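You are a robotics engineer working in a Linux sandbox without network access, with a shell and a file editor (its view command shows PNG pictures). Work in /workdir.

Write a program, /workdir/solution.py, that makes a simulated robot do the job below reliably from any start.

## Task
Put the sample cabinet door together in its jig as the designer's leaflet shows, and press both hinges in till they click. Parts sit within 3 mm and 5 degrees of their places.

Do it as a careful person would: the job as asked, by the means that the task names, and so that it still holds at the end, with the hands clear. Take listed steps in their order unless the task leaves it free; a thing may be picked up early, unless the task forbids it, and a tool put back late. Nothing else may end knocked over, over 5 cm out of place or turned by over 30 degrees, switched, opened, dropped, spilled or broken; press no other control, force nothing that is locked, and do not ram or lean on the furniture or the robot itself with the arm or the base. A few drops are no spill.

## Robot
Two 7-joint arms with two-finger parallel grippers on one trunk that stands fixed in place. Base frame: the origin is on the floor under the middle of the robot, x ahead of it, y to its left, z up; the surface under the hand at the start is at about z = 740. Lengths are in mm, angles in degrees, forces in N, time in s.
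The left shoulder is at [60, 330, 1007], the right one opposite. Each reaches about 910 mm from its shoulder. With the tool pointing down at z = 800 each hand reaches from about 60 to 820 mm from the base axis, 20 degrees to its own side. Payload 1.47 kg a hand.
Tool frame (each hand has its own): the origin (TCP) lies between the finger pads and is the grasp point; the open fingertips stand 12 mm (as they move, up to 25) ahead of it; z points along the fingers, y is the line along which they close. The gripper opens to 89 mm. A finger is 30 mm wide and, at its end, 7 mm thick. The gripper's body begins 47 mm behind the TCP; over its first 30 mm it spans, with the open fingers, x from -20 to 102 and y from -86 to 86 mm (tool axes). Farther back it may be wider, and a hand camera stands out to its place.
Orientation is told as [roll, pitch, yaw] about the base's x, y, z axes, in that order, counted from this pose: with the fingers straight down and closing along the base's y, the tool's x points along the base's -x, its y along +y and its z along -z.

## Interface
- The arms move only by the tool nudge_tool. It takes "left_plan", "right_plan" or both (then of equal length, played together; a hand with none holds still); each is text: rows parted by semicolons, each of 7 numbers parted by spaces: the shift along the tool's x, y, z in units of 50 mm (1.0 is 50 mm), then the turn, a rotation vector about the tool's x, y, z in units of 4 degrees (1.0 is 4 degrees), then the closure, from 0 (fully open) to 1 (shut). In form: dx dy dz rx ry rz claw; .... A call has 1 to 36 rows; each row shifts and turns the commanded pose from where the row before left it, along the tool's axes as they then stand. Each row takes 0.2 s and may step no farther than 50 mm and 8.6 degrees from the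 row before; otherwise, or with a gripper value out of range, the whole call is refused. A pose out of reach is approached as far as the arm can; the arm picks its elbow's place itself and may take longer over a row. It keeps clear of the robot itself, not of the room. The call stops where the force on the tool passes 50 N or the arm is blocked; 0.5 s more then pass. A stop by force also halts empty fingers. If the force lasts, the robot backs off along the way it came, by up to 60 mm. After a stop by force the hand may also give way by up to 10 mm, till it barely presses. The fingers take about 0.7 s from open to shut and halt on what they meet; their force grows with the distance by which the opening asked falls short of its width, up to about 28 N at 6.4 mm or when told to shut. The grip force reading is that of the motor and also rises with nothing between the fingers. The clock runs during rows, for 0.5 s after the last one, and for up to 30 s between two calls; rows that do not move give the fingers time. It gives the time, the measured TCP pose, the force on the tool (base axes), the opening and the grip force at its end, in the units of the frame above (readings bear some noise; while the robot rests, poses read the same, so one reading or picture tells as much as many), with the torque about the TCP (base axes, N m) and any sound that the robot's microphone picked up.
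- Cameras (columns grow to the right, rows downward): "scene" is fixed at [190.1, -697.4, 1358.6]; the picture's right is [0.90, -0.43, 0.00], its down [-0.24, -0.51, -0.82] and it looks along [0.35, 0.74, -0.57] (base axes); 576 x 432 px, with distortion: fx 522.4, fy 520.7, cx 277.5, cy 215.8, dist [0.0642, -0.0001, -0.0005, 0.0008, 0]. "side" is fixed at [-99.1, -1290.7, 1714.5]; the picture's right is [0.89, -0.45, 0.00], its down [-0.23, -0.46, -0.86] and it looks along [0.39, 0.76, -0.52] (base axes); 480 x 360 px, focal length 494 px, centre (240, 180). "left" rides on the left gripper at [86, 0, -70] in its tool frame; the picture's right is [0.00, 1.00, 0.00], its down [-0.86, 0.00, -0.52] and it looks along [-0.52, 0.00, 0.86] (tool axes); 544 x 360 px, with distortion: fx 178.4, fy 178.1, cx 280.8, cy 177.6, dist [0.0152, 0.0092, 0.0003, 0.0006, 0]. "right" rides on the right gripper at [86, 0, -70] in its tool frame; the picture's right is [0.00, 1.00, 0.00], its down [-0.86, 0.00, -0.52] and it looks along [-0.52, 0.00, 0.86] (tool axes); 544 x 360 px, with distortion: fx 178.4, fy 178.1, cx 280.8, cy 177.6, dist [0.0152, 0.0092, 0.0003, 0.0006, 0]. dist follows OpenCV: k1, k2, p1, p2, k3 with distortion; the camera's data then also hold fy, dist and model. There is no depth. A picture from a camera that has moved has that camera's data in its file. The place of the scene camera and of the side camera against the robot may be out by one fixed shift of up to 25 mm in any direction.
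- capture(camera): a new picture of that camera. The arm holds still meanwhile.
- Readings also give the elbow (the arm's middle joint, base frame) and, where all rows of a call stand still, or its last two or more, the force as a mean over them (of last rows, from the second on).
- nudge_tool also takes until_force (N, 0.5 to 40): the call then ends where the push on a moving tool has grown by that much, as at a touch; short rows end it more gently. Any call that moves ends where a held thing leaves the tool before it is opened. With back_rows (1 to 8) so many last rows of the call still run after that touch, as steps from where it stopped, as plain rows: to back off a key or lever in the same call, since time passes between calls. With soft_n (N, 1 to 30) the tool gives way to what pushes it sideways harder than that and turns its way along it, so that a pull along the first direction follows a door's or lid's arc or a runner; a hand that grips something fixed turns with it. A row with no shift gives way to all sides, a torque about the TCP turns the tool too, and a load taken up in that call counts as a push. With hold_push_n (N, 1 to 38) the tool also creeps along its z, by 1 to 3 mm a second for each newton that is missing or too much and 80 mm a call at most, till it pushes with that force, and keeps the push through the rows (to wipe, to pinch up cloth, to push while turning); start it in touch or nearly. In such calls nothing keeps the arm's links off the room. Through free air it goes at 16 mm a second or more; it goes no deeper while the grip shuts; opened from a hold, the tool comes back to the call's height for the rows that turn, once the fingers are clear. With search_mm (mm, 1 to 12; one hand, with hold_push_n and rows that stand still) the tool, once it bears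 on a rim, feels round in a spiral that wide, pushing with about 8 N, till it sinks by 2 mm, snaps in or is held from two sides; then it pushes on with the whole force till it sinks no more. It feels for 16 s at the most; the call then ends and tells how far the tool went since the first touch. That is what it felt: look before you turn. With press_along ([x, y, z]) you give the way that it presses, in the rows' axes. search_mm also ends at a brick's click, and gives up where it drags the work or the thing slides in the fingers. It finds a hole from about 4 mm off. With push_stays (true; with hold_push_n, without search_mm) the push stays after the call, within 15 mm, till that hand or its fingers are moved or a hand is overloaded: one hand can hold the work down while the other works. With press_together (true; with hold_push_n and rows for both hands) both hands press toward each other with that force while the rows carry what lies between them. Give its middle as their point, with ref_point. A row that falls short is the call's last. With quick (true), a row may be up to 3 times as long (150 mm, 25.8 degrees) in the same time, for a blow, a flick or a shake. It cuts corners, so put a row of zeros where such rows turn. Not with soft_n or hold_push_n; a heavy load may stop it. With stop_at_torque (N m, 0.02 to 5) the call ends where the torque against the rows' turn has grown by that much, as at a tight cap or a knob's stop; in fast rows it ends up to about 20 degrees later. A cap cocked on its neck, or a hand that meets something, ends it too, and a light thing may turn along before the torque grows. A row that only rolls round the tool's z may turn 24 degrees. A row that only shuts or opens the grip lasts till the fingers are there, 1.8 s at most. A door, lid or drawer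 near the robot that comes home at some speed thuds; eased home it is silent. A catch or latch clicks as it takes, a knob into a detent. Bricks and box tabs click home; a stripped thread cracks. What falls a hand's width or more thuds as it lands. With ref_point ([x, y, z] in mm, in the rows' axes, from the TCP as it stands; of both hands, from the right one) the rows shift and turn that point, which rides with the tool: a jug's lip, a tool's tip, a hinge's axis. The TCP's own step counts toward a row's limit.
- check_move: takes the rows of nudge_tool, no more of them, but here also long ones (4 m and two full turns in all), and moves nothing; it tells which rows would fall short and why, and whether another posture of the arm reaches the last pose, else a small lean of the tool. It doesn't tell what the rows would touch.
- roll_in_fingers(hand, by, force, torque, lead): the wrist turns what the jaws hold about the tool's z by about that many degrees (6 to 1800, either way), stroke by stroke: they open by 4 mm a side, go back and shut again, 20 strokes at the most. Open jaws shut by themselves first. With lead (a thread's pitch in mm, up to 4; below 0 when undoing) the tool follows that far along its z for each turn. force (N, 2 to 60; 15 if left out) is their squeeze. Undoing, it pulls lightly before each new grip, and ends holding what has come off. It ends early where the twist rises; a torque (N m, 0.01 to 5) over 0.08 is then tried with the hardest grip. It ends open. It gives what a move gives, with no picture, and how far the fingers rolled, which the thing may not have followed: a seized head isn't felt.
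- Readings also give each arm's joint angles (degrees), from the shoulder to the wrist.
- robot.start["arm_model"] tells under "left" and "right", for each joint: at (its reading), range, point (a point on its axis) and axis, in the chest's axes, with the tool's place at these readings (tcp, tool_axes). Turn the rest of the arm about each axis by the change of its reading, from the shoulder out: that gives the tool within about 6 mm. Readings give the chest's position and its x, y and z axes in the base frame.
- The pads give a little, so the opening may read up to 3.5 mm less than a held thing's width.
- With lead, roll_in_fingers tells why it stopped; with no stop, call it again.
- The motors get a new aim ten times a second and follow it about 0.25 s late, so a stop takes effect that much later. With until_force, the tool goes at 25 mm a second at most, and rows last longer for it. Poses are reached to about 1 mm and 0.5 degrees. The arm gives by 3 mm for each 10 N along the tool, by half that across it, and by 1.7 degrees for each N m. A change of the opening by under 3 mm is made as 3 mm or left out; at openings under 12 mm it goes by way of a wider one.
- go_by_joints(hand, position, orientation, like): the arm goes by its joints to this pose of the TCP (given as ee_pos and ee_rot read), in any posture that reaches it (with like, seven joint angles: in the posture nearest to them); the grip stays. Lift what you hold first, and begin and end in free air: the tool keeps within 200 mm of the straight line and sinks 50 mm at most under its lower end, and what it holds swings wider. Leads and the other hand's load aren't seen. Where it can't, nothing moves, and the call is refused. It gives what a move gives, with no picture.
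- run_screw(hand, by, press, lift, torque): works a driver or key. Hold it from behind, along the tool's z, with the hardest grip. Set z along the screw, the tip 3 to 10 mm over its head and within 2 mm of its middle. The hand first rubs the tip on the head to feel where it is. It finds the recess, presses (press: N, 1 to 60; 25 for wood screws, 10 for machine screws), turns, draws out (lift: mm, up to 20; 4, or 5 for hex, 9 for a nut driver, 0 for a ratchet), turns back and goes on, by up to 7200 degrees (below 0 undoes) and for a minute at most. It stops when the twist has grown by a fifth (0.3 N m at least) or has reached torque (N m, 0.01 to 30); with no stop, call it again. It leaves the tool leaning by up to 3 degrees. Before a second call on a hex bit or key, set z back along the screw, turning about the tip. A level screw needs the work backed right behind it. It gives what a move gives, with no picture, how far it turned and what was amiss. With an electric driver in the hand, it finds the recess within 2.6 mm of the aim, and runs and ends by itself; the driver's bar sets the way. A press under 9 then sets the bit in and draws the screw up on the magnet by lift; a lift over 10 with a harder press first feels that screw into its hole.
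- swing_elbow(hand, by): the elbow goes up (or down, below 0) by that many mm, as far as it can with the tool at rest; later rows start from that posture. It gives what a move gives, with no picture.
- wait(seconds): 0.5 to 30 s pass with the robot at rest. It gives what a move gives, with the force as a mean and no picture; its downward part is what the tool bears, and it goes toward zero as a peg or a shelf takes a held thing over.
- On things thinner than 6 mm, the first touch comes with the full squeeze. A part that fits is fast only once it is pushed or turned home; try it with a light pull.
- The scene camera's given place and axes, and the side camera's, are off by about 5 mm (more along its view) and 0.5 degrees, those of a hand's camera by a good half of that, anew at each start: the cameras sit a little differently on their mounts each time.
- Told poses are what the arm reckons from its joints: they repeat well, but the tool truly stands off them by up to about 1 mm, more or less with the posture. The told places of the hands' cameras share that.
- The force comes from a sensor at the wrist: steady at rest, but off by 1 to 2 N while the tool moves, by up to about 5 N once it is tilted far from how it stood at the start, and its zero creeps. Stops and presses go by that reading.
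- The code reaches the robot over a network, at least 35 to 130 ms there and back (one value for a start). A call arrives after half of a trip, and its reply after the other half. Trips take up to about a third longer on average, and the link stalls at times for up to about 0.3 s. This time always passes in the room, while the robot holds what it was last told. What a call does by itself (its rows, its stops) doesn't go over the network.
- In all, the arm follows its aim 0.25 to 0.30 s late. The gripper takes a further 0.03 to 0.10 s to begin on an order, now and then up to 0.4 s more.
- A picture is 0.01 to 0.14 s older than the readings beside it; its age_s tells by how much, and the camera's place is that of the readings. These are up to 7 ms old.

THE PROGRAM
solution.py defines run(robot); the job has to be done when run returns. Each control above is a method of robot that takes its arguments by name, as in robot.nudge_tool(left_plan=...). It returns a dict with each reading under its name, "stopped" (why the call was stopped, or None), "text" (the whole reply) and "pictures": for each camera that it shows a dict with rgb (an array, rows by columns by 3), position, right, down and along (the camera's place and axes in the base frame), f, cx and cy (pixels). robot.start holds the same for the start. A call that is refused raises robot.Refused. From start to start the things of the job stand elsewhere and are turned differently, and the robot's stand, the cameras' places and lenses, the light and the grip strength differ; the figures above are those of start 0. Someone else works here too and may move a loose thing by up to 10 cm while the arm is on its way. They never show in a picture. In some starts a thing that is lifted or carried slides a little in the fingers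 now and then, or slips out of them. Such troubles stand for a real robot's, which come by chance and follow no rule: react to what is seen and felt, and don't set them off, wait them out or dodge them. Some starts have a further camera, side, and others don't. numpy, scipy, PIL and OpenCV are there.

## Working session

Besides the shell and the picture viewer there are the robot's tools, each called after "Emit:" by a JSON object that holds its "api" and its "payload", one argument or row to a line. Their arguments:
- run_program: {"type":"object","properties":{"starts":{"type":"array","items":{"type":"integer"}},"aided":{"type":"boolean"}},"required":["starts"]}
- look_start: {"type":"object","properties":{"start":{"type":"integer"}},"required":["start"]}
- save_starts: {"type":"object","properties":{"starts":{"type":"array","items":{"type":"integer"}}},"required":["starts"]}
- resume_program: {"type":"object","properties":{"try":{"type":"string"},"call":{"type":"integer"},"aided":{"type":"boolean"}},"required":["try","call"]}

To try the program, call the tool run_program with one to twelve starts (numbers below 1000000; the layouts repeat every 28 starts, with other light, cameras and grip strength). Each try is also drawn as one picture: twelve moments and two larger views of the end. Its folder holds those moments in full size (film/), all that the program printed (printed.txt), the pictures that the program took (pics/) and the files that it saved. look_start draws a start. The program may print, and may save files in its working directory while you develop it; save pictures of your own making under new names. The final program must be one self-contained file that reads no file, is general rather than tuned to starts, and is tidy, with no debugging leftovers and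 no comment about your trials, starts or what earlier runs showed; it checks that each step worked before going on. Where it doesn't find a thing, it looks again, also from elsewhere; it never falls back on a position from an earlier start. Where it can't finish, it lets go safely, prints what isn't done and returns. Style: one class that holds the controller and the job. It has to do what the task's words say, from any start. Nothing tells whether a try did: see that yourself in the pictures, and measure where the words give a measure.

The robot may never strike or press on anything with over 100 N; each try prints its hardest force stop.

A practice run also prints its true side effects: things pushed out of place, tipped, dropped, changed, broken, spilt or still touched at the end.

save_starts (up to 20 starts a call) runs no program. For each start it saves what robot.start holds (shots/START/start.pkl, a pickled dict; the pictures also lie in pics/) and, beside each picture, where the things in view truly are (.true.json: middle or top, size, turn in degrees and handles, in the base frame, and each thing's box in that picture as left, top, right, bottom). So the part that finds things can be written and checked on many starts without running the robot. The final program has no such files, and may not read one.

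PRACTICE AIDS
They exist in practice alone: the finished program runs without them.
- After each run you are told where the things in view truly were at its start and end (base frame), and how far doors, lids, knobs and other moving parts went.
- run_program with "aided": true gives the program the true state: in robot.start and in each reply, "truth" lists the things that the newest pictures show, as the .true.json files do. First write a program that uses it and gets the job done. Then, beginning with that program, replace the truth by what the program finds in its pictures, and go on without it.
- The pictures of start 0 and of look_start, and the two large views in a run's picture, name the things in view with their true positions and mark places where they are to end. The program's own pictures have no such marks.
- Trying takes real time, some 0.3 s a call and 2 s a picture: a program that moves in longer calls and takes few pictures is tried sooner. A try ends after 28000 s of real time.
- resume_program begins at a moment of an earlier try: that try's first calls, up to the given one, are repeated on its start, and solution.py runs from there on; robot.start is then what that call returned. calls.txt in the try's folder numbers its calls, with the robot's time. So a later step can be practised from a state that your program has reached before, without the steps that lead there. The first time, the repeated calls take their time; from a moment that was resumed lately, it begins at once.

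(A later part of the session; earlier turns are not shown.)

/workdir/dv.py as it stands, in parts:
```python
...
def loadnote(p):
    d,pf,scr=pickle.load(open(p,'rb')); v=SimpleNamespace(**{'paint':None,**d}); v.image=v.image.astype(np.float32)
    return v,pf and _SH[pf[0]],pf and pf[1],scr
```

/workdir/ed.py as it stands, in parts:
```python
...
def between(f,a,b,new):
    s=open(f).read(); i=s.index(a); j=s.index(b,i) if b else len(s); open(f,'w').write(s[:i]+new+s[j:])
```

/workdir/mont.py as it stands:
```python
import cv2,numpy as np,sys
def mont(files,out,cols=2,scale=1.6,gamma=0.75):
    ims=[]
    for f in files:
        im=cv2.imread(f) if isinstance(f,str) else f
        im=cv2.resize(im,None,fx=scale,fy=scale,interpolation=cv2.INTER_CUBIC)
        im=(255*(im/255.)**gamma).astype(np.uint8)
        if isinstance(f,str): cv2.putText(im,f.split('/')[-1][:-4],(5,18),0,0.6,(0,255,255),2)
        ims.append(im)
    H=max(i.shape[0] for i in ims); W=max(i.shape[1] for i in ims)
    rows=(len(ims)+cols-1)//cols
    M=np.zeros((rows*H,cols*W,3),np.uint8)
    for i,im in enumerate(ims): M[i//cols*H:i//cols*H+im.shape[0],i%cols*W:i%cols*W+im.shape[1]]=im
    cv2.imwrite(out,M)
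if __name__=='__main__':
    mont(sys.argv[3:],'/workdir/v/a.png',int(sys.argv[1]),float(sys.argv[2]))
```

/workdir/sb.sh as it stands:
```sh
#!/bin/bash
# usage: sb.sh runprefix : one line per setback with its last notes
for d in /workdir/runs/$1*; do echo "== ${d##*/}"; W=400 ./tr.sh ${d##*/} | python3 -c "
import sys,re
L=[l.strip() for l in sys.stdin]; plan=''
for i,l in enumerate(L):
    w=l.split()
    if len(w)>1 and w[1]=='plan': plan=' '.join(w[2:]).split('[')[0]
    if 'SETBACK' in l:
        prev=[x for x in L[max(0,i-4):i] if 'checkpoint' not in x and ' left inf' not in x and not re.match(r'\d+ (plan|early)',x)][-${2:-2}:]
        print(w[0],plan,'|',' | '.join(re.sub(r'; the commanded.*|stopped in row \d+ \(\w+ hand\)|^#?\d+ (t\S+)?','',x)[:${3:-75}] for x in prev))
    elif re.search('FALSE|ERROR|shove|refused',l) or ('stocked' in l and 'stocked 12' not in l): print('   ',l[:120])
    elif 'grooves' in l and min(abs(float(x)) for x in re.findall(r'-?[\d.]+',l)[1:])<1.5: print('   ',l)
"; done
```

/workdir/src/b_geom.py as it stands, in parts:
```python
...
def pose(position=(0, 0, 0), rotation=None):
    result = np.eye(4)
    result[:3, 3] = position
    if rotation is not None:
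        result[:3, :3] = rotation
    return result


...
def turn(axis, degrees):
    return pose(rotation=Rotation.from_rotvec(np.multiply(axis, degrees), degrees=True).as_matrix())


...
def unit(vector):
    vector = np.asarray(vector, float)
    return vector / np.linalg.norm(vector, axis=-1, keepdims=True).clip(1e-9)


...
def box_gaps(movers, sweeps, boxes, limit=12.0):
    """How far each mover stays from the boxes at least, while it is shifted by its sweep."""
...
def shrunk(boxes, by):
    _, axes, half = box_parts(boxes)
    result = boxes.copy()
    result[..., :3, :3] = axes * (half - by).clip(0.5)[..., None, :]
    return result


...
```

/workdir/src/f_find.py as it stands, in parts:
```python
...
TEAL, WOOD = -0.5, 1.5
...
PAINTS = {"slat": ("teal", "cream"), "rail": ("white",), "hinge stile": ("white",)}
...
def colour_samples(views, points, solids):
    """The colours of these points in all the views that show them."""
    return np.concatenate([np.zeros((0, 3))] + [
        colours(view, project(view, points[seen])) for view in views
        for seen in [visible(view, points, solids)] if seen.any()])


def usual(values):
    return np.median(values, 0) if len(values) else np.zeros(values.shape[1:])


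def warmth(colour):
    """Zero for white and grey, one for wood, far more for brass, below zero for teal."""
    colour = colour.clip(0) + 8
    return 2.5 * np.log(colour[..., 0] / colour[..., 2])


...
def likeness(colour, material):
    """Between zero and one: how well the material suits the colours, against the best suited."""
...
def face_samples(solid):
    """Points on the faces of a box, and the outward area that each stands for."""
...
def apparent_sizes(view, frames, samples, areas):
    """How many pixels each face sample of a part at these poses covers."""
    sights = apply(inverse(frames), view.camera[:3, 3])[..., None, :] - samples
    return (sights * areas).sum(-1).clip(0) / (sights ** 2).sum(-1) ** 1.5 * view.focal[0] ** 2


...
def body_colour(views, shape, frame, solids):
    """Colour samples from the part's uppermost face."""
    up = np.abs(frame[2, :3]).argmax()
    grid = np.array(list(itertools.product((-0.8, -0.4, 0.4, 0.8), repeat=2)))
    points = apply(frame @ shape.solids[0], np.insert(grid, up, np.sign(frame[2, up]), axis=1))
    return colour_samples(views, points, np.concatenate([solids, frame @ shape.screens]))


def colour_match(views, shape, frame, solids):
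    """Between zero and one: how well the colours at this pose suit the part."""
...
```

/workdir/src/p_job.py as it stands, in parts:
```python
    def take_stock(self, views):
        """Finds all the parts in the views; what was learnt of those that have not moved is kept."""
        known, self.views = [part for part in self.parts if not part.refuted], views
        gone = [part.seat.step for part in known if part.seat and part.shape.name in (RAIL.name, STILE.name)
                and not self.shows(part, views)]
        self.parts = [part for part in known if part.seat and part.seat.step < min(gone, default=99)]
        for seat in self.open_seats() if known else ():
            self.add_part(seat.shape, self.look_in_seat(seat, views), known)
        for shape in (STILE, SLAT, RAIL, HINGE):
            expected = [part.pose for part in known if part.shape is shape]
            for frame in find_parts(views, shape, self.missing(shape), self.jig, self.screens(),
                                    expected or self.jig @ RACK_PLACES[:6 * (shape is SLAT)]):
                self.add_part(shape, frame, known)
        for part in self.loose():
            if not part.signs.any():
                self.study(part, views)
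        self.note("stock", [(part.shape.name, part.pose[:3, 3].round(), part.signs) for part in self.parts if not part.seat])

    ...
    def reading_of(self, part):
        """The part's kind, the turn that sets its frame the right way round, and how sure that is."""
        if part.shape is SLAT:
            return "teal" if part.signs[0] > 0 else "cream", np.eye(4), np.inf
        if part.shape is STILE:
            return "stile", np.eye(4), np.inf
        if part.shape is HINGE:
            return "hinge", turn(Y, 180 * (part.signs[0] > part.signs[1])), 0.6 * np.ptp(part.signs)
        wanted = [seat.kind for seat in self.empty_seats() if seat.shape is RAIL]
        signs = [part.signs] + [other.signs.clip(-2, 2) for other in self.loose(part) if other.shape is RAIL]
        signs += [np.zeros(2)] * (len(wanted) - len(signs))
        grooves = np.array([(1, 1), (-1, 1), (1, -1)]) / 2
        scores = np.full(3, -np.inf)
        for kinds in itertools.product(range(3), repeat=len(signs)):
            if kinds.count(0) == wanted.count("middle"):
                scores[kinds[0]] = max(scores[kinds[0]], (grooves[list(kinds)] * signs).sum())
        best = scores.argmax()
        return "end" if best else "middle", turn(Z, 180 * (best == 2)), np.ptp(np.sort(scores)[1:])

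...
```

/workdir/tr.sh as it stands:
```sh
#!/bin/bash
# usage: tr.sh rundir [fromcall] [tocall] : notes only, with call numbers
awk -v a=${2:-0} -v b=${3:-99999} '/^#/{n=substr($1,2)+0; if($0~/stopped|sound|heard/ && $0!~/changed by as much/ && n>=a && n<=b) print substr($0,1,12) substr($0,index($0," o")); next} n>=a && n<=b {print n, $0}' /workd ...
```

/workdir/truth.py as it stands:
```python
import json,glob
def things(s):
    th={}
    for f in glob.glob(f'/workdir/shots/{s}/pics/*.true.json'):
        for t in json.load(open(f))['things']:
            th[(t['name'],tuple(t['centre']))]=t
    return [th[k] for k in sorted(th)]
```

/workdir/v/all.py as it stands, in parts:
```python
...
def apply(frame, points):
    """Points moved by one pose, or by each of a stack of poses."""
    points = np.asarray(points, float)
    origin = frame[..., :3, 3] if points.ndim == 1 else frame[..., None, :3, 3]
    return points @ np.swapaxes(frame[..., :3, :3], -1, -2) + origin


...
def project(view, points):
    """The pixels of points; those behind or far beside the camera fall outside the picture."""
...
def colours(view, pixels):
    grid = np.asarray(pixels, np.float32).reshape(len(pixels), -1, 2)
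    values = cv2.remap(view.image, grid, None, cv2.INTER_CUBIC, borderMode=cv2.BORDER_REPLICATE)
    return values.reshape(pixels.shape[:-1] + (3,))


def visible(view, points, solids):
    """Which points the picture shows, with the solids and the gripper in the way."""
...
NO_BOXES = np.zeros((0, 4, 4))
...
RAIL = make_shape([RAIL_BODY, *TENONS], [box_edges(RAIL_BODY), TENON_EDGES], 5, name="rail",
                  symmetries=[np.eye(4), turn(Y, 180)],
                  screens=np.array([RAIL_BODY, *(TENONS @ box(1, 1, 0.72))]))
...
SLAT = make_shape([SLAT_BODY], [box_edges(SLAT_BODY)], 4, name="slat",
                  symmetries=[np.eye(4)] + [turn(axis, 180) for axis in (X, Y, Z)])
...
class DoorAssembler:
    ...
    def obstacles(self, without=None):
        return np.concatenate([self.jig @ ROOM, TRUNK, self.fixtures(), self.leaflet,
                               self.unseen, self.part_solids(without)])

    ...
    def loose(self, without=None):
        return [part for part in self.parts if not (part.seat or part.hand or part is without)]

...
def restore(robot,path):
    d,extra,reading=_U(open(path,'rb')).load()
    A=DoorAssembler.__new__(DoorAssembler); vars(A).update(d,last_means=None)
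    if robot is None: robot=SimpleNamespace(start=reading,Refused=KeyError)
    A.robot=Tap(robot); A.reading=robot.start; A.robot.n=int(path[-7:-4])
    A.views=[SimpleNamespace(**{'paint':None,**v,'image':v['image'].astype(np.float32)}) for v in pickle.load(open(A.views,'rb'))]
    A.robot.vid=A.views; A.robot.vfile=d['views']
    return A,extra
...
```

View /workdir/v/a.png

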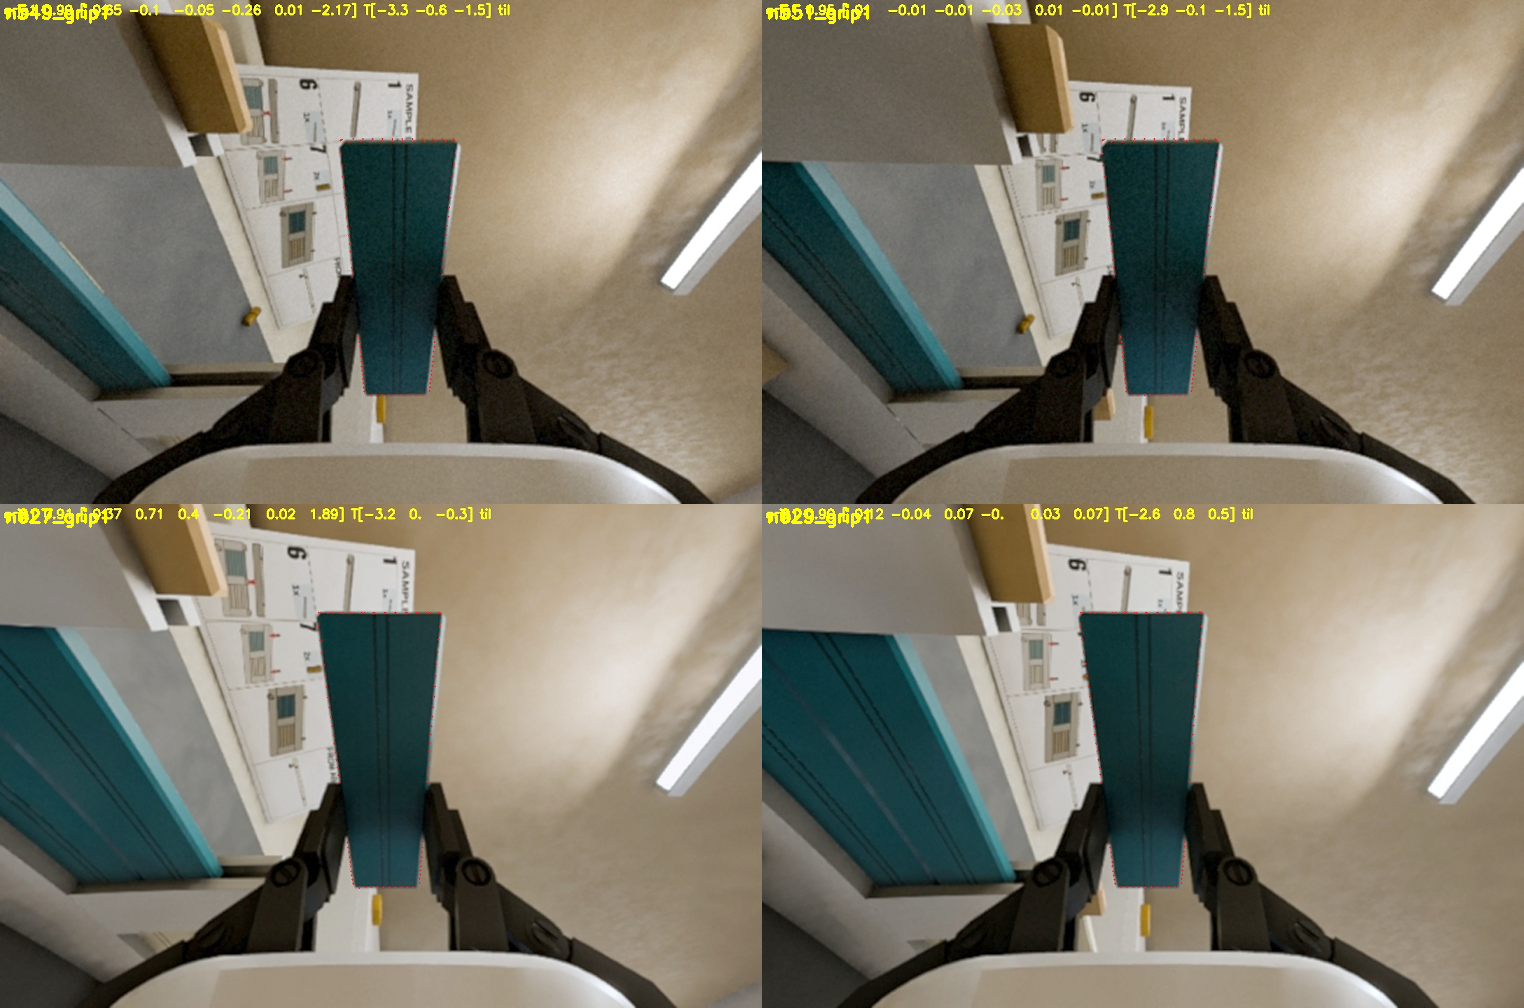

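```bash
cd /workdir && sed -n 1,30p src/f_find.py; sed -n 95,160p src/f_find.py; sed -n 365,430p src/f_find.py
```

```text
# ------------------------------------------------------------------------------- finding things

JIG_SHOWN, LIKELY, SURE = 0.45, 0.52, 0.68
CERTAIN = 1.0
TEAL, WOOD = -0.5, 1.5
# Each material's brightness, its warmth beyond that of white in the same shade and its hue, and
# how far these spread.
MATERIALS = {"board": ((4.35, -0.21, 0.002), (0.45, 0.08, 0.014)),
             "glare": ((4.95, -0.08, 0.003), (0.13, 0.05, 0.012)),
             "table": ((5.0, 0.13, 0.007), (0.2, 0.045, 0.009)),
             "white": ((4.95, -0.015, -0.005), (0.35, 0.045, 0.009)),
             "cream": ((4.8, 0.2, 0.02), (0.38, 0.075, 0.015)),
             "wood": ((4.5, 0.43, 0.01), (0.5, 0.12, 0.022)),
             "teal": ((3.9, -1.15, 0.5), (0.5, 0.25, 0.1))}
PAINTS = {"slat": ("teal", "cream"), "rail": ("white",), "hinge stile": ("white",)}


def plan_matches(views, height, measure, solid, border, yaws, step):
    """Poses, best first, at which a plan of the views measures high on the box and low round it."""
    x_range, y_range = (0, 1200), (-800, 800)
    total = count = 0
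    for view in views:
        image, seen = plan_view(view, shift(z=height), x_range, y_range, step)
        total, count = total + seen * measure(image.clip(0)), count + seen
    plan = (total / np.maximum(count, 1)).astype(np.float32)
    plan[count == 0] = np.median(plan[count > 0])
    middle, _, half = box_parts(solid)
    size = int((np.hypot(*half[:2]) + border) / step)
def could_rest(jig, shape, frames):
    """Whether a part could rest at such a pose: low over the table, or else on the door."""
    solids = inverse(jig) @ frames @ shape.solids[0]
    middle, extent = solids[..., :3, 3], np.abs(solids[..., :3, :3]).sum(-1)
    on_door = (np.abs(middle[..., :2]) - extent[..., :2] < (20, 210)).all(-1)
    return on_table(jig, frames[..., :3, 3]) & (on_door | (middle[..., 2] - extent[..., 2] < 50))


def colour_samples(views, points, solids):
    """The colours of these points in all the views that show them."""
    return np.concatenate([np.zeros((0, 3))] + [
        colours(view, project(view, points[seen])) for view in views
        for seen in [visible(view, points, solids)] if seen.any()])


def usual(values):
    return np.median(values, 0) if len(values) else np.zeros(values.shape[1:])


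def warmth(colour):
    """Zero for white and grey, one for wood, far more for brass, below zero for teal."""
    colour = colour.clip(0) + 8
    return 2.5 * np.log(colour[..., 0] / colour[..., 2])


def whiteness(colour):
    return colour[..., 2] - 1.5 * (colour[..., 0] - colour[..., 2]).clip(0)


def brassiness(colour):
    """Between zero and one; brass is yellower than wood, even where that lies in shade."""
    red, green, blue = np.moveaxis(colour.clip(0), -1, 0)
    return ((green - blue - 0.3 * (red - green)) / (green + 25) * 5 - 0.9).clip(0, 1)


def cross_2d(first, second):
    return first[..., 0] * second[..., 1] - first[..., 1] * second[..., 0]


def enclosing_quad(hull):
    """Drops the sides of a convex polygon that matter least until four are left."""
    points = cv2.approxPolyDP(hull, 0.8, True)[:, 0].astype(float)
    while len(points) > 4:
        sides = np.roll(points, -1, 0) - points
        before, after = np.roll(sides, 1, 0), np.roll(sides, -1, 0)
        bend = cross_2d(before, after)
        stretch = cross_2d(sides, after) / np.where(bend > 1e-6, bend, np.nan)
        drop = np.argmin(np.nan_to_num(stretch * cross_2d(before, sides), nan=np.inf))
        points[drop] += np.nan_to_num(stretch[drop]) * before[drop]
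        points = np.delete(points, (drop + 1) % len(points), 0)
    return points.astype(np.float32) if len(points) == 4 else None


def white_quads(view):
    """The corners, undistorted, of the four-sided white patches."""
    white = whiteness(cv2.GaussianBlur(view.image, (0, 0), 0.6))
    layers = white, cv2.morphologyEx(white, cv2.MORPH_CLOSE, np.ones((9, 9)))
    for layer, level in itertools.product(layers, range(90, 215, 10)):
        mask = cv2.morphologyEx((layer > level).astype(np.uint8), cv2.MORPH_OPEN, np.ones((3, 3)))
        for contour in cv2.findContours(mask, cv2.RETR_LIST, cv2.CHAIN_APPROX_NONE)[0]:
            if 200 < cv2.contourArea(contour) < 30000:
                outline = (undistort(view, contour) * view.focal[0]).astype(np.float32)
                corners = enclosing_quad(cv2.convexHull(outline)[:, 0])
                if corners is not None and cv2.contourArea(outline) > 0.85 * cv2.contourArea(corners):
                    yield corners / view.focal[0]

    if shape is STILE:
        return plan_matches(views, jig[2, 3] + STILE_HEIGHT, lambda image: whiteness(image).clip(60, 180),
                            STILE_BODY, 12, range(-90, 90, 3), 3.0)[:12]
    tenons = [spots.mean(0) for view in views
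              for spots in patch_spots(view, warmth(view.image) > WOOD, jig[2, 3] + np.array([125, 135]))
              if on_table(jig, spots.mean(0))]
    woods = [warmth(colour_samples(views, tenon[None], NO_BOXES)) > WOOD for tenon in tenons]
    order = np.argsort([-wood.sum() / (len(wood) + 2) for wood in woods])
    return [pose(tenons[index] - 62.5 * Z) @ turn(Z, yaw) for index in order[:6] for yaw in range(0, 180, 30)]


def holes_up(views, frame, solids):
    """The stile's pose slid and turned over till its two holes lie on those in the pictures."""
    frames = [frame @ turn(Y, over) @ shift(y=along) for over in (0, 180) for along in range(-60, 61, 3)]
    scores = [support(views, HOLES, guess, solids, 1.5)[0] for guess in frames]
    if max(scores) < 0.45:
        return min(frame, frame @ turn(Y, 180), key=lambda guess: guess[2, 2])
    return frames[np.argmax(scores)]


def same_place(shape, first, second, distance, angle):
    """Whether two poses of a part agree, half turns about its axes aside."""
    likeness = np.abs((first * second)[..., :3, 2 if shape is HINGE else 0:3].sum(-2)).min(-1)
    return ((np.linalg.norm((first - second)[..., :3, 3], axis=-1) < distance)
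            & (likeness > np.cos(np.radians(angle))))


def body_colour(views, shape, frame, solids):
    """Colour samples from the part's uppermost face."""
    up = np.abs(frame[2, :3]).argmax()
    grid = np.array(list(itertools.product((-0.8, -0.4, 0.4, 0.8), repeat=2)))
    points = apply(frame @ shape.solids[0], np.insert(grid, up, np.sign(frame[2, up]), axis=1))
    return colour_samples(views, points, np.concatenate([solids, frame @ shape.screens]))


def colour_match(views, shape, frame, solids):
    """Between zero and one: how well the colours at this pose suit the part."""
    if shape is HINGE:
        core = apply(frame, [(x, y, z) for x, y in ((4, 0), (-4, 0), (0, 4), (0, -4))
                             for z in (-11, -5, 5, 11)])
        brass = colour_samples(views, core, solids)[:, 0] / 100
        return min(1, 1.3 * brass.sum() / max(len(brass), 8))
    (samples, areas), seen, sizes = face_samples(shape.solids[0]), [], []
    points = apply(frame, samples)
    for view in views:
        seen.append(colours(view, project(view, points)))
        sizes.append(apparent_sizes(view, frame, samples, areas) * visible(view, points, solids))
    seen, sizes = np.concatenate(seen), np.sqrt(np.concatenate(sizes))
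    share = max(likeness(seen, paint) @ sizes for paint in PAINTS[shape.name]) / (sizes.sum() + 10)
    if shape is RAIL:
        tenons = colour_samples(views, apply(frame, list(itertools.product((-4, 4), (-7, 7), (-64, 64)))),
                                np.concatenate([solids, frame @ shape.screens]))
        share = min(share, 0.2 + 1.3 * likeness(tenons, "wood").sum() / (len(tenons) + 1))
    return np.clip((share - 0.22) / 0.33, 0, 1)


def likelihood(views, shape, frame, solids):
    """How well edges and colours bear out a part at this pose; about 0.8 for a true one."""
    edges = support(views, shape, frame, solids, 1.5 if shape is HINGE else 1.0)[0]
    if shape is SLAT:
        ends, count = support(views, SLAT_ENDS, frame, solids, 1.5)
        edges = min(edges, 0.25 + ends + 10 / (count + 10))
    return edges * colour_match(views, shape, frame, solids)


def polished(views, shape, frame, solids):
```

```bash
cd /workdir && grep -n "def likeness" -A14 src/f_find.py; grep -n "def face_samples" -A12 src/f_find.py;  grep -n "def apparent_sizes" -A10 src/f_find.py; grep -n "body_colour\|\.paint\|TEAL" src/*.py
```

```text
188:def likeness(colour, material):
189-    """Between zero and one: how well the material suits the colours, against the best suited."""
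190-    red, green, blue = np.moveaxis(np.log(colour.clip(0) + 8), -1, 0)
191-    features = np.stack([green, red - blue - 0.27 * (5.35 - green), green - 0.65 * red - 0.35 * blue], -1)
192-    misfits = {name: (((features - mean) / spread) ** 2).sum(-1) for name, (mean, spread) in MATERIALS.items()}
193-    best = np.min(list(misfits.values()), 0).clip(max=16)
194-    return (1.5 * np.exp(0.3 * (best - misfits[material]))).clip(0, 1)
195-
196-
197-def silhouettes(views, material, solids):
198-    """What the views, at half size, say of a thing of that material in front of the solids.
199-
200-    A pixel votes for it where it shows the material on a solid of another colour, and against
201-    it where it does not show the material. The solids begin with the board, the table and the
202-    two boxes of the leaflet, whose drawings have no vote.
235:def face_samples(solid):
236-    """Points on the faces of a box, and the outward area that each stands for."""
237-    half, points, areas = box_parts(solid)[2], [], []
238-    for normal in np.r_[np.eye(3), -np.eye(3)]:
239-        counts = np.where(normal, 1, np.ceil(half / 6.5).clip(2, 12).astype(int))
240-        ticks = [(2 * np.arange(count) + 1) / count - 1 for count in counts]
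241-        grid = np.array(list(itertools.product(*ticks)))
242-        points.append(apply(solid, grid + normal))
243-        areas.append(np.tile(4 * half.prod() * normal / half / len(grid), (len(grid), 1)))
244-    return np.concatenate(points), np.concatenate(areas)
245-
246-
247-def apparent_sizes(view, frames, samples, areas):
247:def apparent_sizes(view, frames, samples, areas):
248-    """How many pixels each face sample of a part at these poses covers."""
249-    sights = apply(inverse(frames), view.camera[:3, 3])[..., None, :] - samples
250-    return (sights * areas).sum(-1).clip(0) / (sights ** 2).sum(-1) ** 1.5 * view.focal[0] ** 2
251-
252-
253-def poses_through(near, far, half, random, count=1200):
254-    """Random poses of a box whose length runs from one of the near points to one of the far."""
255-    first, second = (points[random.integers(len(points), size=count)] for points in (near, far))
256-    along = unit(second - first + random.normal(0, 2, first.shape))
257-    level = random.random((count, 1)) < 0.4
src/d_vision.py:84:    if view.paint is not None:
src/d_vision.py:85:        painted = (warmth(profile) / warmth(view.paint) > 0.5) & (profile[..., 1] > 0.6 * view.paint[1])
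src/f_find.py:7:TEAL, WOOD = -0.5, 1.5
src/f_find.py:392:def body_colour(views, shape, frame, solids):
src/o_handle.py:66:            paint = usual(body_colour([view], shape, believed, NO_BOXES))
src/p_job.py:45:            teal = usual(warmth(body_colour(views, SLAT, part.pose, screens))) < TEAL
```

```bash
cd /workdir && W=230 ./tr.sh 035_start65 600 1000 | grep -v "in seat\|early\|jig moved\|checkpoint\|stocked" | head -50
```

```text
606 grip1 0.68 [0.14 0.51 -0.04 0.02 0.03 0.02] T[0.5 1.3 -3.3] tilt 0/0
606 sight 0.82 52 [-0.44 0.45 0.03] 0.01
608 grip1 0.79 [0.19 0.51 -0.06 0.02 0.04 0.01] T[0.2 1.5 -4. ] tilt 0/0
608 sight 0.86 106 [-0.35 0.63 0.1 ] -0.00
610 feel 73.00 73.14 [-0.2 0. 0. ] [0. 0.] False
611 feel 70.70 70.94 [-0.1 -0.1 0.1] [0. 0.] False
612 feel 68.40 68.74 [-0.1 -0.3 0.1] [0. 0.] False
613 feel 43.40 43.44 [0. 0.1 0. ] [0. 0.] False
614 feel 18.40 18.34 [-0.2 -0.2 0. ] [0. 0.] False
615 feel 8 8.24 [0. -0.1 0.2] [0. 0.] False
616 feel 5.70 5.54 [-0.1 0. -0.2] [0. 0.] False
617 feel 3.40 4.14 [-0.3 -0.2 0.9] [0. 0.] False
618 feel 1.10 4.04 [-0.5 -1.1 4.6] [0. 0.] False
619 feel 1.10 4.04 [-0.1 0.6 4.2] [0. -0.39] False
622 feel 2.04 4.04 [0.1 -0.3 2.4] [0. -0.39] False
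623 feel -0.26 4.04 [-0.7 -1.2 6.2] [0. -0.39] False
624 feel -0.26 4.04 [-0.2 -0.1 6. ] [0. -0.81] False
627 feel 2.04 3.84 [-0.7 0. 1.7] [0. -0.81] False
628 feel -0.26 3.74 [-1.3 -0.6 5. ] [0. -0.81] False
629 feel -0.26 3.74 [-0.8 -0.8 5.1] [-0.45 -0.81] False
630 feel -0.26 3.74 [-0.3 0.7 4.8] [-0.73 -1.08] False
630 left 3.74
638 press 9.34 [0. 0. 0.]
639 press 5.54 [0.1 0.1 -0.1]
640 press 3.34 [0.1 0.4 0.1]
641 press 0.24 [0. 0.2 0.7]
642 press 0.04 [0. 1. 5.]
643 press -0.06 [-0.2 1.2 8.6]
644 pressed -0.06
644 plan left slat the cream slat of row 3 2.81 [1.86 0.57 0.38] 0 8.00 [-0. -0. -1. -0. 12.17 21.27] [-1. -1.]
649 pick 40.00 0.98 [-0.39 0.42 -0.29] 0.38
651 pick 0 0.90 [-0.75 0.56 -0.03] 0.35
658 grip1 0.78 [0.04 0.32 0.17 -0.07 -0.01 -0.03] T[-0.3 -0.2 0.4] tilt 0/0
658 sight 0.82 59 [-0.21 0.68 0.07] -0.03
660 grip1 0.81 [0.03 0.31 0.17 -0.05 -0.04 0.01] T[0.4 0.5 1.3] tilt 0/0
660 sight 0.72 117 [-0.25 0.94 0.09] -0.05
662 feel 33.00 32.80 [0. -0.2 0.1] [0. 0.] False
663 feel 30.70 31.10 [-0.3 0. 0.1] [0. 0.] False
664 feel 28.40 28.40 [-0.1 0. 0.2] [0. 0.] False
665 feel 8 7.50 [-0.3 0. 0.1] [0. 0.] False
666 feel 5.70 5.00 [0. 0. 0.1] [0. 0.] False
667 feel 3.40 3.80 [-0.4 0. 0.3] [0. 0.] False
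668 feel 1.10 0.70 [-0.5 -0.2 0. ] [0. 0.] False
669 feel -1.20 -0.62 [-0.3 0. 1. ] [0. 0.] False
670 feel -3.50 -0.82 [-0.4 0.2 3.4] [0. 0.] False
670 left -0.82
673 seated 1.00
673 plan
677 shove push slat [0. 80. 0.] left
680 SETBACK
```

```bash
cd /workdir && for r in 65 68; do echo == $r; W=330 ./tr.sh 035_start$r 200 1300 | grep "stock \[" | sed "s/('hinge[^)]*)[^)]*))\,\? \?//g" | cut -c1-200 | head -12; done
```

```text
== 65
246 stock [('slat', ([385., 280., 768.]), ([1., 1.])), ('slat', ([439., 279., 768.]), ([-1., -1.])), ('slat', ([493., 280., 768.]), ([1., 1.])), ('slat', ([547., 279., 768.]), ([-1., -1.])), ('slat', 
299 stock [('slat', ([385., 279., 769.]), ([1., 1.])), ('slat', ([439., 279., 769.]), ([-1., -1.])), ('slat', ([493., 280., 768.]), ([1., 1.])), ('slat', ([547., 280., 768.]), ([-1., -1.])), ('slat', 
460 stock [('slat', ([384., 280., 768.]), ([1., 1.])), ('slat', ([439., 279., 768.]), ([-1., -1.])), ('slat', ([547., 280., 768.]), ([-1., -1.])), ('slat', ([471., 272., 761.]), ([1., 1.])), ('hinge',
546 stock [('slat', ([470., 272., 761.]), ([1., 1.])), ('slat', ([445., 169., 771.]), ([1., 1.])), ]
587 stock [('slat', ([470., 272., 761.]), ([1., 1.])), ('slat', ([446., 169., 772.]), ([1., 1.])), ('slat', ([437., 279., 769.]), ([-1., -1.])), ]
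720 stock [('slat', ([472., 351., 756.]), ([1., 1.])), ]
785 stock [('slat', ([472., 351., 757.]), ([1., 1.])), ]
870 stock [('slat', ([475., 351., 758.]), ([1., 1.])), ]
938 stock [('slat', ([476., 351., 758.]), ([-1., -1.])), ]
975 stock [('slat', ([476., 351., 758.]), ([-1., -1.])), ]
1015 stock [('slat', ([476., 351., 758.]), ([-1., -1.])), ]
1053 stock [('slat', ([476., 351., 758.]), ([-1., -1.])), ]
== 68
313 stock [('slat', ([589., 329., 768.]), ([-1., -1.])), ('slat', ([643., 330., 766.]), ([1., 1.])), ('slat', ([697., 330., 768.]), ([-1., -1.])), ('slat', ([751., 330., 768.]), ([-1., -1.])), ('slat'
403 stock [('slat', ([697., 330., 769.]), ([-1., -1.])), ('slat', ([751., 330., 769.]), ([-1., -1.])), ('slat', ([805., 331., 768.]), ([1., 1.])), ('slat', ([746., 137., 753.]), ([-1., -1.])), ('hinge
448 stock [('slat', ([697., 330., 768.]), ([-1., -1.])), ('slat', ([751., 330., 768.]), ([-1., -1.])), ('slat', ([805., 330., 767.]), ([1., 1.])), ('slat', ([746., 136., 752.]), ([-1., -1.])), ('slat'
683 stock [('slat', ([487., 338., 749.]), ([-1., -1.])), ]
724 stock [('slat', ([488., 338., 750.]), ([-1., -1.])), ]
766 stock [('slat', ([488., 338., 750.]), ([-1., -1.])), ]
806 stock [('slat', ([487., 338., 750.]), ([-1., -1.])), ]
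846 stock [('slat', ([487., 338., 750.]), ([-1., -1.])), ]
886 stock [('slat', ([487., 338., 749.]), ([-1., -1.])), ]
928 stock [('slat', ([488., 338., 750.]), ([-1., -1.])), ]
968 stock [('slat', ([487., 338., 750.]), ([-1., -1.])), ]
1010 stock [('slat', ([487., 338., 749.]), ([-1., -1.])), ]
```

```bash
cd /workdir && cat > /tmp/e.py <<'E'
import sys; sys.path.insert(0,'/workdir')
from ed import *
between('src/f_find.py','def body_colour(','def colour_match(','''def top_colour(view, shape, frame):
    """The colour of the part's uppermost face."""
    up = np.abs(frame[2, :3]).argmax()
    grid = np.array(list(itertools.product((-0.8, -0.4, 0.4, 0.8), repeat=2)))
    points = apply(frame @ shape.solids[0], np.insert(grid, up, np.sign(frame[2, up]), axis=1))
    return usual(colour_samples([view], points, frame @ shape.screens))


def paint_shares(views, shape, frame, solids):
    """For each paint that the part may have, the share of its faces in the views that shows it."""
    (samples, areas), seen, sizes = face_samples(shape.solids[0]), [], []
    points = apply(frame, samples)
    for view in views:
        seen.append(colours(view, project(view, points)))
        sizes.append(apparent_sizes(view, frame, samples, areas) * visible(view, points, solids))
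    seen, sizes = np.concatenate(seen), np.sqrt(np.concatenate(sizes))
    return [likeness(seen, paint) @ sizes / (sizes.sum() + 10) for paint in PAINTS[shape.name]]


''')
E
cat ed.py
```

```text
def sub(f,a,b,n=1):
    s=open(f).read(); assert a in s,(f,a); open(f,'w').write(s.replace(a,b,n))
def between(f,a,b,new):
    s=open(f).read(); i=s.index(a); j=s.index(b,i) if b else len(s); open(f,'w').write(s[:i]+new+s[j:])
```

```bash
cd /workdir && cat >> /tmp/e.py <<'E'
between('src/f_find.py','''    (samples, areas), seen, sizes = face_samples(shape.solids[0]), [], []
    points = apply(frame, samples)
    for view in views:
        seen.append(colours(view, project(view, points)))
        sizes.append(apparent_sizes(view, frame, samples, areas) * visible(view, points, solids))
    seen, sizes = np.concatenate(seen), np.sqrt(np.concatenate(sizes))
    share = max(''','''    if shape is RAIL:
        tenons''','''    share = max(paint_shares(views, shape, frame, solids))
''')
sub('src/f_find.py','TEAL, WOOD = -0.5, 1.5','WOOD = 1.5')
sub('src/o_handle.py','usual(body_colour([view], shape, believed, NO_BOXES))','top_colour(view, shape, believed)')
sub('src/p_job.py','''            teal = usual(warmth(body_colour(views, SLAT, part.pose, screens))) < TEAL
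            part.signs += (-1, 1)[int(teal)]
''','''            part.signs += paint_shares(views, SLAT, part.pose, screens)
''')
sub('src/p_job.py','''"teal" if part.signs[0] > 0 else "cream", np.eye(4)''','''PAINTS[SLAT.name][part.signs.argmax()], np.eye(4)''')
sub('src/p_job.py','''            if not part.signs.any():
''','''            if part.shape is SLAT or not part.signs.any():
''')
E
python3 /tmp/e.py; cat > t13.py <<'E'
exec(open('dv.py').read())
R=[]
for f in sorted(glob.glob('runs/0[23][2-9]_*/n*_*.pkl')):
    if not any(k in f for k in ('grip1','pick','seated')): continue
    try: v,sh,T,scr=loadnote(f)
    except Exception as e: continue
    if sh is not SLAT: continue
    s=paint_shares([v],SLAT,T,scr); R.append((f,*s))
for k in ('grip1','pick','seated'):
    a=np.array([r[1:] for r in R if k in r[0]]); d=a[:,0]-a[:,1]
    print(k,len(a),np.histogram(d,np.arange(-1,1.01,.1))[0])
for r in R:
    if abs(r[1]-r[2])<0.15 or min(r[1:])>0.1: print(r[0],'%.2f %.2f'%r[1:])
E
python3 t13.py | tail -40
```

```text
runs/023_start30/n540_grip1.pkl 0.62 0.13
runs/023_start30/n613_grip1.pkl 0.58 0.10
runs/023_start30/n615_grip1.pkl 0.66 0.11
runs/023_start36/n702_pick.pkl 0.00 0.09
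runs/023_start36/n704_pick.pkl 0.00 0.12
runs/023_start36/n754_pick.pkl 0.00 0.06
runs/023_start36/n756_pick.pkl 0.00 0.08
runs/023_start36/n807_pick.pkl 0.00 0.05
runs/023_start36/n809_pick.pkl 0.00 0.11
runs/023_start39/n416_pick.pkl 0.00 0.02
runs/023_start39/n418_pick.pkl 0.00 0.03
runs/024_start35/n608_grip1.pkl 0.67 0.12
runs/024_start35/n610_grip1.pkl 0.64 0.13
runs/024_start35/n663_grip1.pkl 0.66 0.11
runs/028_start41/n242_grip1.pkl 0.73 0.12
runs/028_start41/n244_grip1.pkl 0.68 0.16
runs/028_start41/n359_grip1.pkl 0.68 0.11
runs/028_start41/n361_grip1.pkl 0.67 0.15
runs/028_start42/n348_grip1.pkl 0.63 0.12
runs/028_start43/n381_grip1.pkl 0.74 0.10
runs/028_start43/n383_grip1.pkl 0.74 0.10
runs/028_start46/n465_grip1.pkl 0.70 0.12
runs/029_start48/n236_grip1.pkl 0.46 0.15
runs/029_start51/n315_grip1.pkl 0.68 0.11
runs/029_start53/n240_grip1.pkl 0.69 0.12
runs/029_start53/n242_grip1.pkl 0.65 0.13
runs/029_start54/n278_grip1.pkl 0.53 0.11
runs/029_start54/n280_grip1.pkl 0.53 0.12
runs/029_start55/n283_grip1.pkl 0.74 0.10
runs/035_start59/n1126_grip1.pkl 0.73 0.11
runs/035_start60/n595_grip1.pkl 0.61 0.12
runs/035_start60/n597_grip1.pkl 0.71 0.14
runs/035_start60/n650_grip1.pkl 0.70 0.13
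runs/035_start60/n652_grip1.pkl 0.70 0.14
runs/035_start63/n278_grip1.pkl 0.65 0.13
runs/035_start63/n280_grip1.pkl 0.65 0.15
runs/035_start63/n297_pick.pkl 0.67 0.13
runs/035_start68/n329_grip1.pkl 0.61 0.10
runs/035_start75/n439_grip1.pkl 0.66 0.12
runs/035_start75/n441_grip1.pkl 0.66 0.12
```

```bash
cd /workdir && python3 t13.py | grep -v "^runs"; python3 t13.py | grep "^runs" | awk '($2-$3<0.15 && $3-$2<0.15)'; W=230 ./tr.sh 035_start62 230 700 | grep -v "in seat\|early\|jig moved\|checkpoint\|stocked" | head -40 | cut -c1-170
```

```text
grip1 472 [ 12  48 107  44  21   9   0   0   2   0   7   0   0   8  11  65  69  20   3  46]
pick 513 [ 84  67  50  29  30  18   3   0   4   6   0   0   0   1   1  14   8   6  50 142]
seated 138 [27 36  3  0  0  0  0  0  0  0  0  0  0  1  0  1  0  2 13 55]
runs/022_start21/n225_grip1.pkl 0.00 0.00
runs/022_start21/n231_grip1.pkl 0.00 0.00
runs/022_start21/n238_grip1.pkl 0.00 0.00
runs/022_start21/n244_grip1.pkl 0.00 0.00
runs/022_start21/n249_grip1.pkl 0.00 0.00
runs/022_start21/n258_grip1.pkl 0.00 0.00
runs/022_start21/n266_grip1.pkl 0.00 0.00
runs/022_start4/n234_grip1.pkl 0.00 0.12
runs/023_start36/n702_pick.pkl 0.00 0.09
runs/023_start36/n704_pick.pkl 0.00 0.12
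runs/023_start36/n754_pick.pkl 0.00 0.06
runs/023_start36/n756_pick.pkl 0.00 0.08
runs/023_start36/n807_pick.pkl 0.00 0.05
runs/023_start36/n809_pick.pkl 0.00 0.11
runs/023_start39/n416_pick.pkl 0.00 0.02
runs/023_start39/n418_pick.pkl 0.00 0.03
231 pick 40.00 0.88 [0.1 0.68 0.83] 0.44
233 pick 0 0.90 [0.07 0.58 0.42] 0.44
241 INJECT drop rail [56. 242. 175.]
#242 t418/48 o59.1 heard: thud
244 left inf
246 SETBACK
284 stock [('hinge stile', ([445., 20., 772.]), ([0., 0.])), ('slat', ([435., 330., 769.]), ([1., 1.])), ('slat', ([489., 329., 770.]), ([-1., -1.])), ('slat', ([543., 33
288 examine 1 0.74 [0. 0.]
290 examine 1 0.73 [0. 0.]
292 examine 1 0.69 [0. 0.]
294 examine 1 0.69 [0. 0.]
294 plan
294 SETBACK
323 stock [('hinge stile', ([445., 20., 772.]), ([0., 0.])), ('slat', ([435., 330., 769.]), ([1., 1.])), ('slat', ([489., 330., 769.]), ([-1., -1.])), ('slat', ([543., 33
327 examine 1 0.72 [0. 0.]
329 examine 1 0.70 [0. 0.]
331 examine 1 0.69 [0. 0.]
333 examine 1 0.68 [0. 0.]
333 plan
333 SETBACK
363 stock [('hinge stile', ([445., 20., 772.]), ([0., 0.])), ('slat', ([435., 330., 768.]), ([1., 1.])), ('slat', ([488., 330., 769.]), ([-1., -1.])), ('slat', ([543., 33
367 examine 1 0.71 [0. 0.]
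369 examine 1 0.70 [0. 0.]
371 examine 1 0.67 [0. 0.]
373 examine 1 0.66 [0. 0.]
373 plan
373 SETBACK
403 stock [('hinge stile', ([445., 20., 772.]), ([0., 0.])), ('slat', ([435., 330., 769.]), ([1., 1.])), ('slat', ([489., 330., 769.]), ([-1., -1.])), ('slat', ([543., 33
407 examine 1 0.74 [0. 0.]
409 examine 1 0.72 [0. 0.]
411 examine 1 0.68 [0. 0.]
413 examine 1 0.67 [0. 0.]
413 plan
413 SETBACK
442 stock [('hinge stile', ([445., 20., 772.]), ([0., 0.])), ('slat', ([435., 330., 768.]), ([1., 1.])), ('slat', ([489., 330., 769.]), ([-1., -1.])), ('slat', ([543., 33
446 examine 1 0.71 [0. 0.]
448 examine 1 0.70 [0. 0.]
450 examine 1 0.67 [0. 0.]
452 examine 1 0.67 [0. 0.]
452 plan
```

```bash
cd /workdir && python3 mont.py 2 0.7 runs/035_start62/n288_examine.jpg runs/035_start62/n292_examine.jpg runs/035_start62/n327_examine.jpg runs/035_start62/n411_examine.jpg; ./sb.sh 035_start62 1 60 | tail -14
```

```text
571  | examine 1 0.63 [0. 0.]
610  | examine 1 0.65 [0. 0.]
648  | examine 1 0.69 [0. 0.]
689  | examine 1 0.62 [0. 0.]
    717 FALSE slat [652. 330. 772.] 3.61
726  | examine 1 0.70 [0. 0.]
    757 stocked 11 7s
    799 shove push rail [0. 80. 0.] left
802  | shove push rail [0. 80. 0.] left
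    836 shove drag rail [0. 80. 0.] left
845  | press -0.75 [-1.3 -0.3 5.2]
    877 FALSE rail [626. 391. 775.] 4.57
    881 shove push rail [0. 55. 0.] left
884  | shove push rail [0. 55. 0.] left
```

View /workdir/v/a.png

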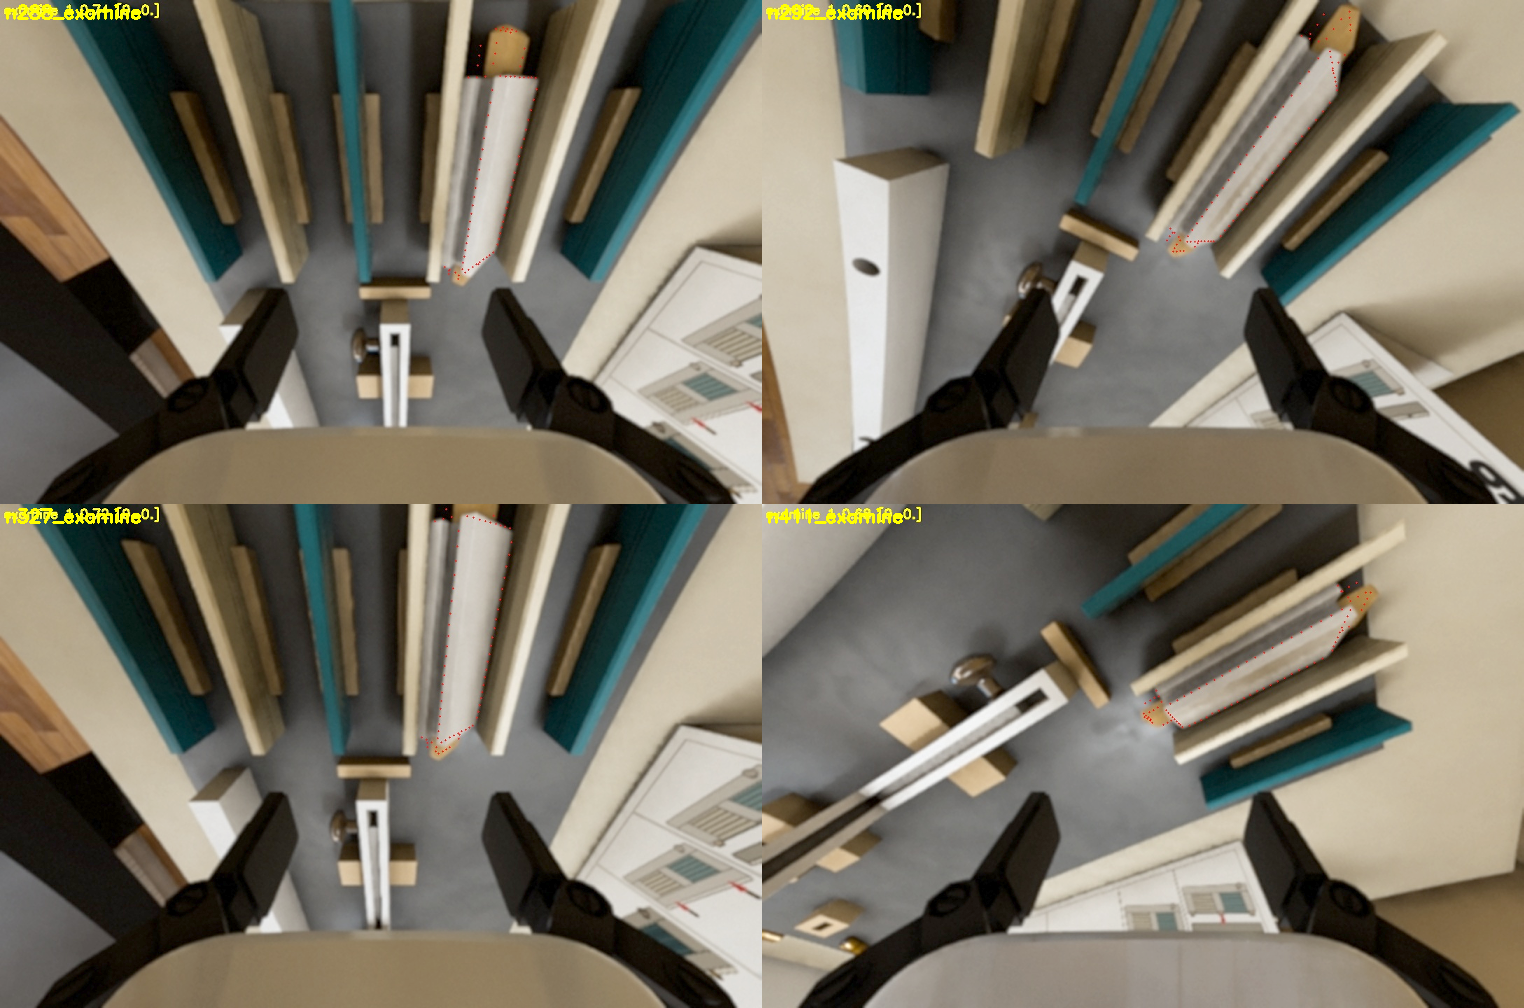

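```bash
cd /workdir && grep -n "def box_gaps" -A32 src/b_geom.py; cat > t7.py <<'E'
exec(open('dv.py').read())
for ck in ('284','323','363','403'):
    A,_=restore(None,f'runs/035_start62/ck{ck}.pkl')
    part=[p for p in A.loose() if p.shape is RAIL][0]
    print(ck,part.pose[:3].round(2).tolist())
    solids=part.pose@part.shape.solids
    ways = np.array([apply(turn(Z, heading), length * X) for heading in range(0, 360, 15) for length in (30, 55, 80)])
    movers = np.array([pose(4 * unit(way) + Z) @ shrunk(solids, 3) for way in ways])
    g=box_gaps(movers, ways[:, None], A.obstacles(without=part), 1.0).min(1)
    o=np.argsort(-g)[:6]; print(ways[o].round().tolist(),g[o])
E
python3 t7.py
```

```text
93:def box_gaps(movers, sweeps, boxes, limit=12.0):
94-    """How far each mover stays from the boxes at least, while it is shifted by its sweep."""
95-    sweeps = np.broadcast_to(sweeps, movers.shape[:-2] + (3,)).reshape(-1, 3, 1) / 2
96-    flat = movers.reshape(-1, 4, 4)[:, :3]
97-    spans = np.concatenate([flat[..., :3], sweeps, flat[..., 3:] + sweeps], 2).T.astype(np.float32, order="C")
98-    extents = np.abs(spans[:4]).sum(0) + limit
99-    low, high = spans[4] - extents, spans[4] + extents
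100-    lowest, highest = low.min(1, initial=np.inf), high.max(1, initial=-np.inf)
101-    gaps = np.full(len(flat), limit)
102-    first, second = np.triu_indices(4, 1)
103-    for centre, axes, half in zip(*(values.astype(np.float32) for values in box_parts(boxes))):
104-        bottom, top = centre - np.abs(axes) @ half, centre + np.abs(axes) @ half
105-        if (bottom > highest).any() or (top < lowest).any():
106-            continue
107-        near = np.flatnonzero(((low < top[:, None]) & (high > bottom[:, None])).all(0) & (gaps > 0))
108-        local = axes.T @ spans[..., near]
109-        edges, offsets = local[:4], local[4] - (centre @ axes)[:, None]
110-        beyond = np.abs(offsets) - half[:, None]
111-        faces = (beyond - np.abs(edges).sum(0)).max(0)
112-        open_cases = (faces < gaps[near]) & (beyond.max(0) > 0) & ((beyond > -50).sum(0) > 1)
113-        edges, offsets = edges[..., open_cases], offsets[:, open_cases]
114-        normals = np.concatenate([np.cross(edges[first], edges[second], axis=1)]
115-                                 + [np.cross(axis, edges, axisb=1, axisc=1) for axis in np.eye(3, dtype=np.float32)])
116-        reach = half @ np.abs(normals) + sum(np.abs((normals * edge).sum(1)) for edge in edges)
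117-        others = (np.abs((normals * offsets).sum(1)) - reach) / np.sqrt((normals ** 2).sum(1) + 1e-6)
118-        faces[open_cases] = np.maximum(faces[open_cases], others.max(0))
119-        gaps[near] = np.minimum(gaps[near], faces)
120-    return gaps.reshape(movers.shape[:-2])
121-
122-
123-def shrunk(boxes, by):
124-    _, axes, half = box_parts(boxes)
125-    result = boxes.copy()
284 [[-0.67, -0.74, -0.0, 617.02], [0.0, -0.01, 1.0, 322.19], [-0.74, 0.67, 0.01, 775.2]]
[[8.0, -29.0, 0.0], [-0.0, -55.0, 0.0], [-0.0, -30.0, 0.0], [-0.0, -80.0, 0.0], [8.0, 29.0, 0.0], [0.0, 30.0, 0.0]] [-0.04 -0.35 -0.35 -0.35 -0.47 -0.51]
323 [[-0.67, -0.74, -0.01, 617.46], [0.0, -0.01, 1.0, 322.7], [-0.74, 0.67, 0.01, 773.43]]
[[-0.0, -80.0, 0.0], [-0.0, -55.0, 0.0], [-0.0, -30.0, 0.0], [0.0, 80.0, 0.0], [0.0, 30.0, 0.0], [0.0, 55.0, 0.0]] [-0.27 -0.27 -0.27 -0.47 -0.47 -0.47]
363 [[-0.67, -0.74, -0.01, 617.19], [0.0, -0.01, 1.0, 322.56], [-0.74, 0.67, 0.01, 774.13]]
[[-0.0, -30.0, 0.0], [-0.0, -55.0, 0.0], [-0.0, -80.0, 0.0], [0.0, 80.0, 0.0], [0.0, 55.0, 0.0], [0.0, 30.0, 0.0]] [-0.26 -0.26 -0.26 -0.42 -0.42 -0.42]
403 [[-0.67, -0.74, -0.01, 617.5], [0.01, -0.01, 1.0, 322.66], [-0.74, 0.67, 0.01, 773.75]]
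[[-0.0, -30.0, 0.0], [-0.0, -80.0, 0.0], [-0.0, -55.0, 0.0], [0.0, 30.0, 0.0], [0.0, 55.0, 0.0], [0.0, 80.0, 0.0]] [-0.33 -0.33 -0.33 -0.58 -0.58 -0.58]
```

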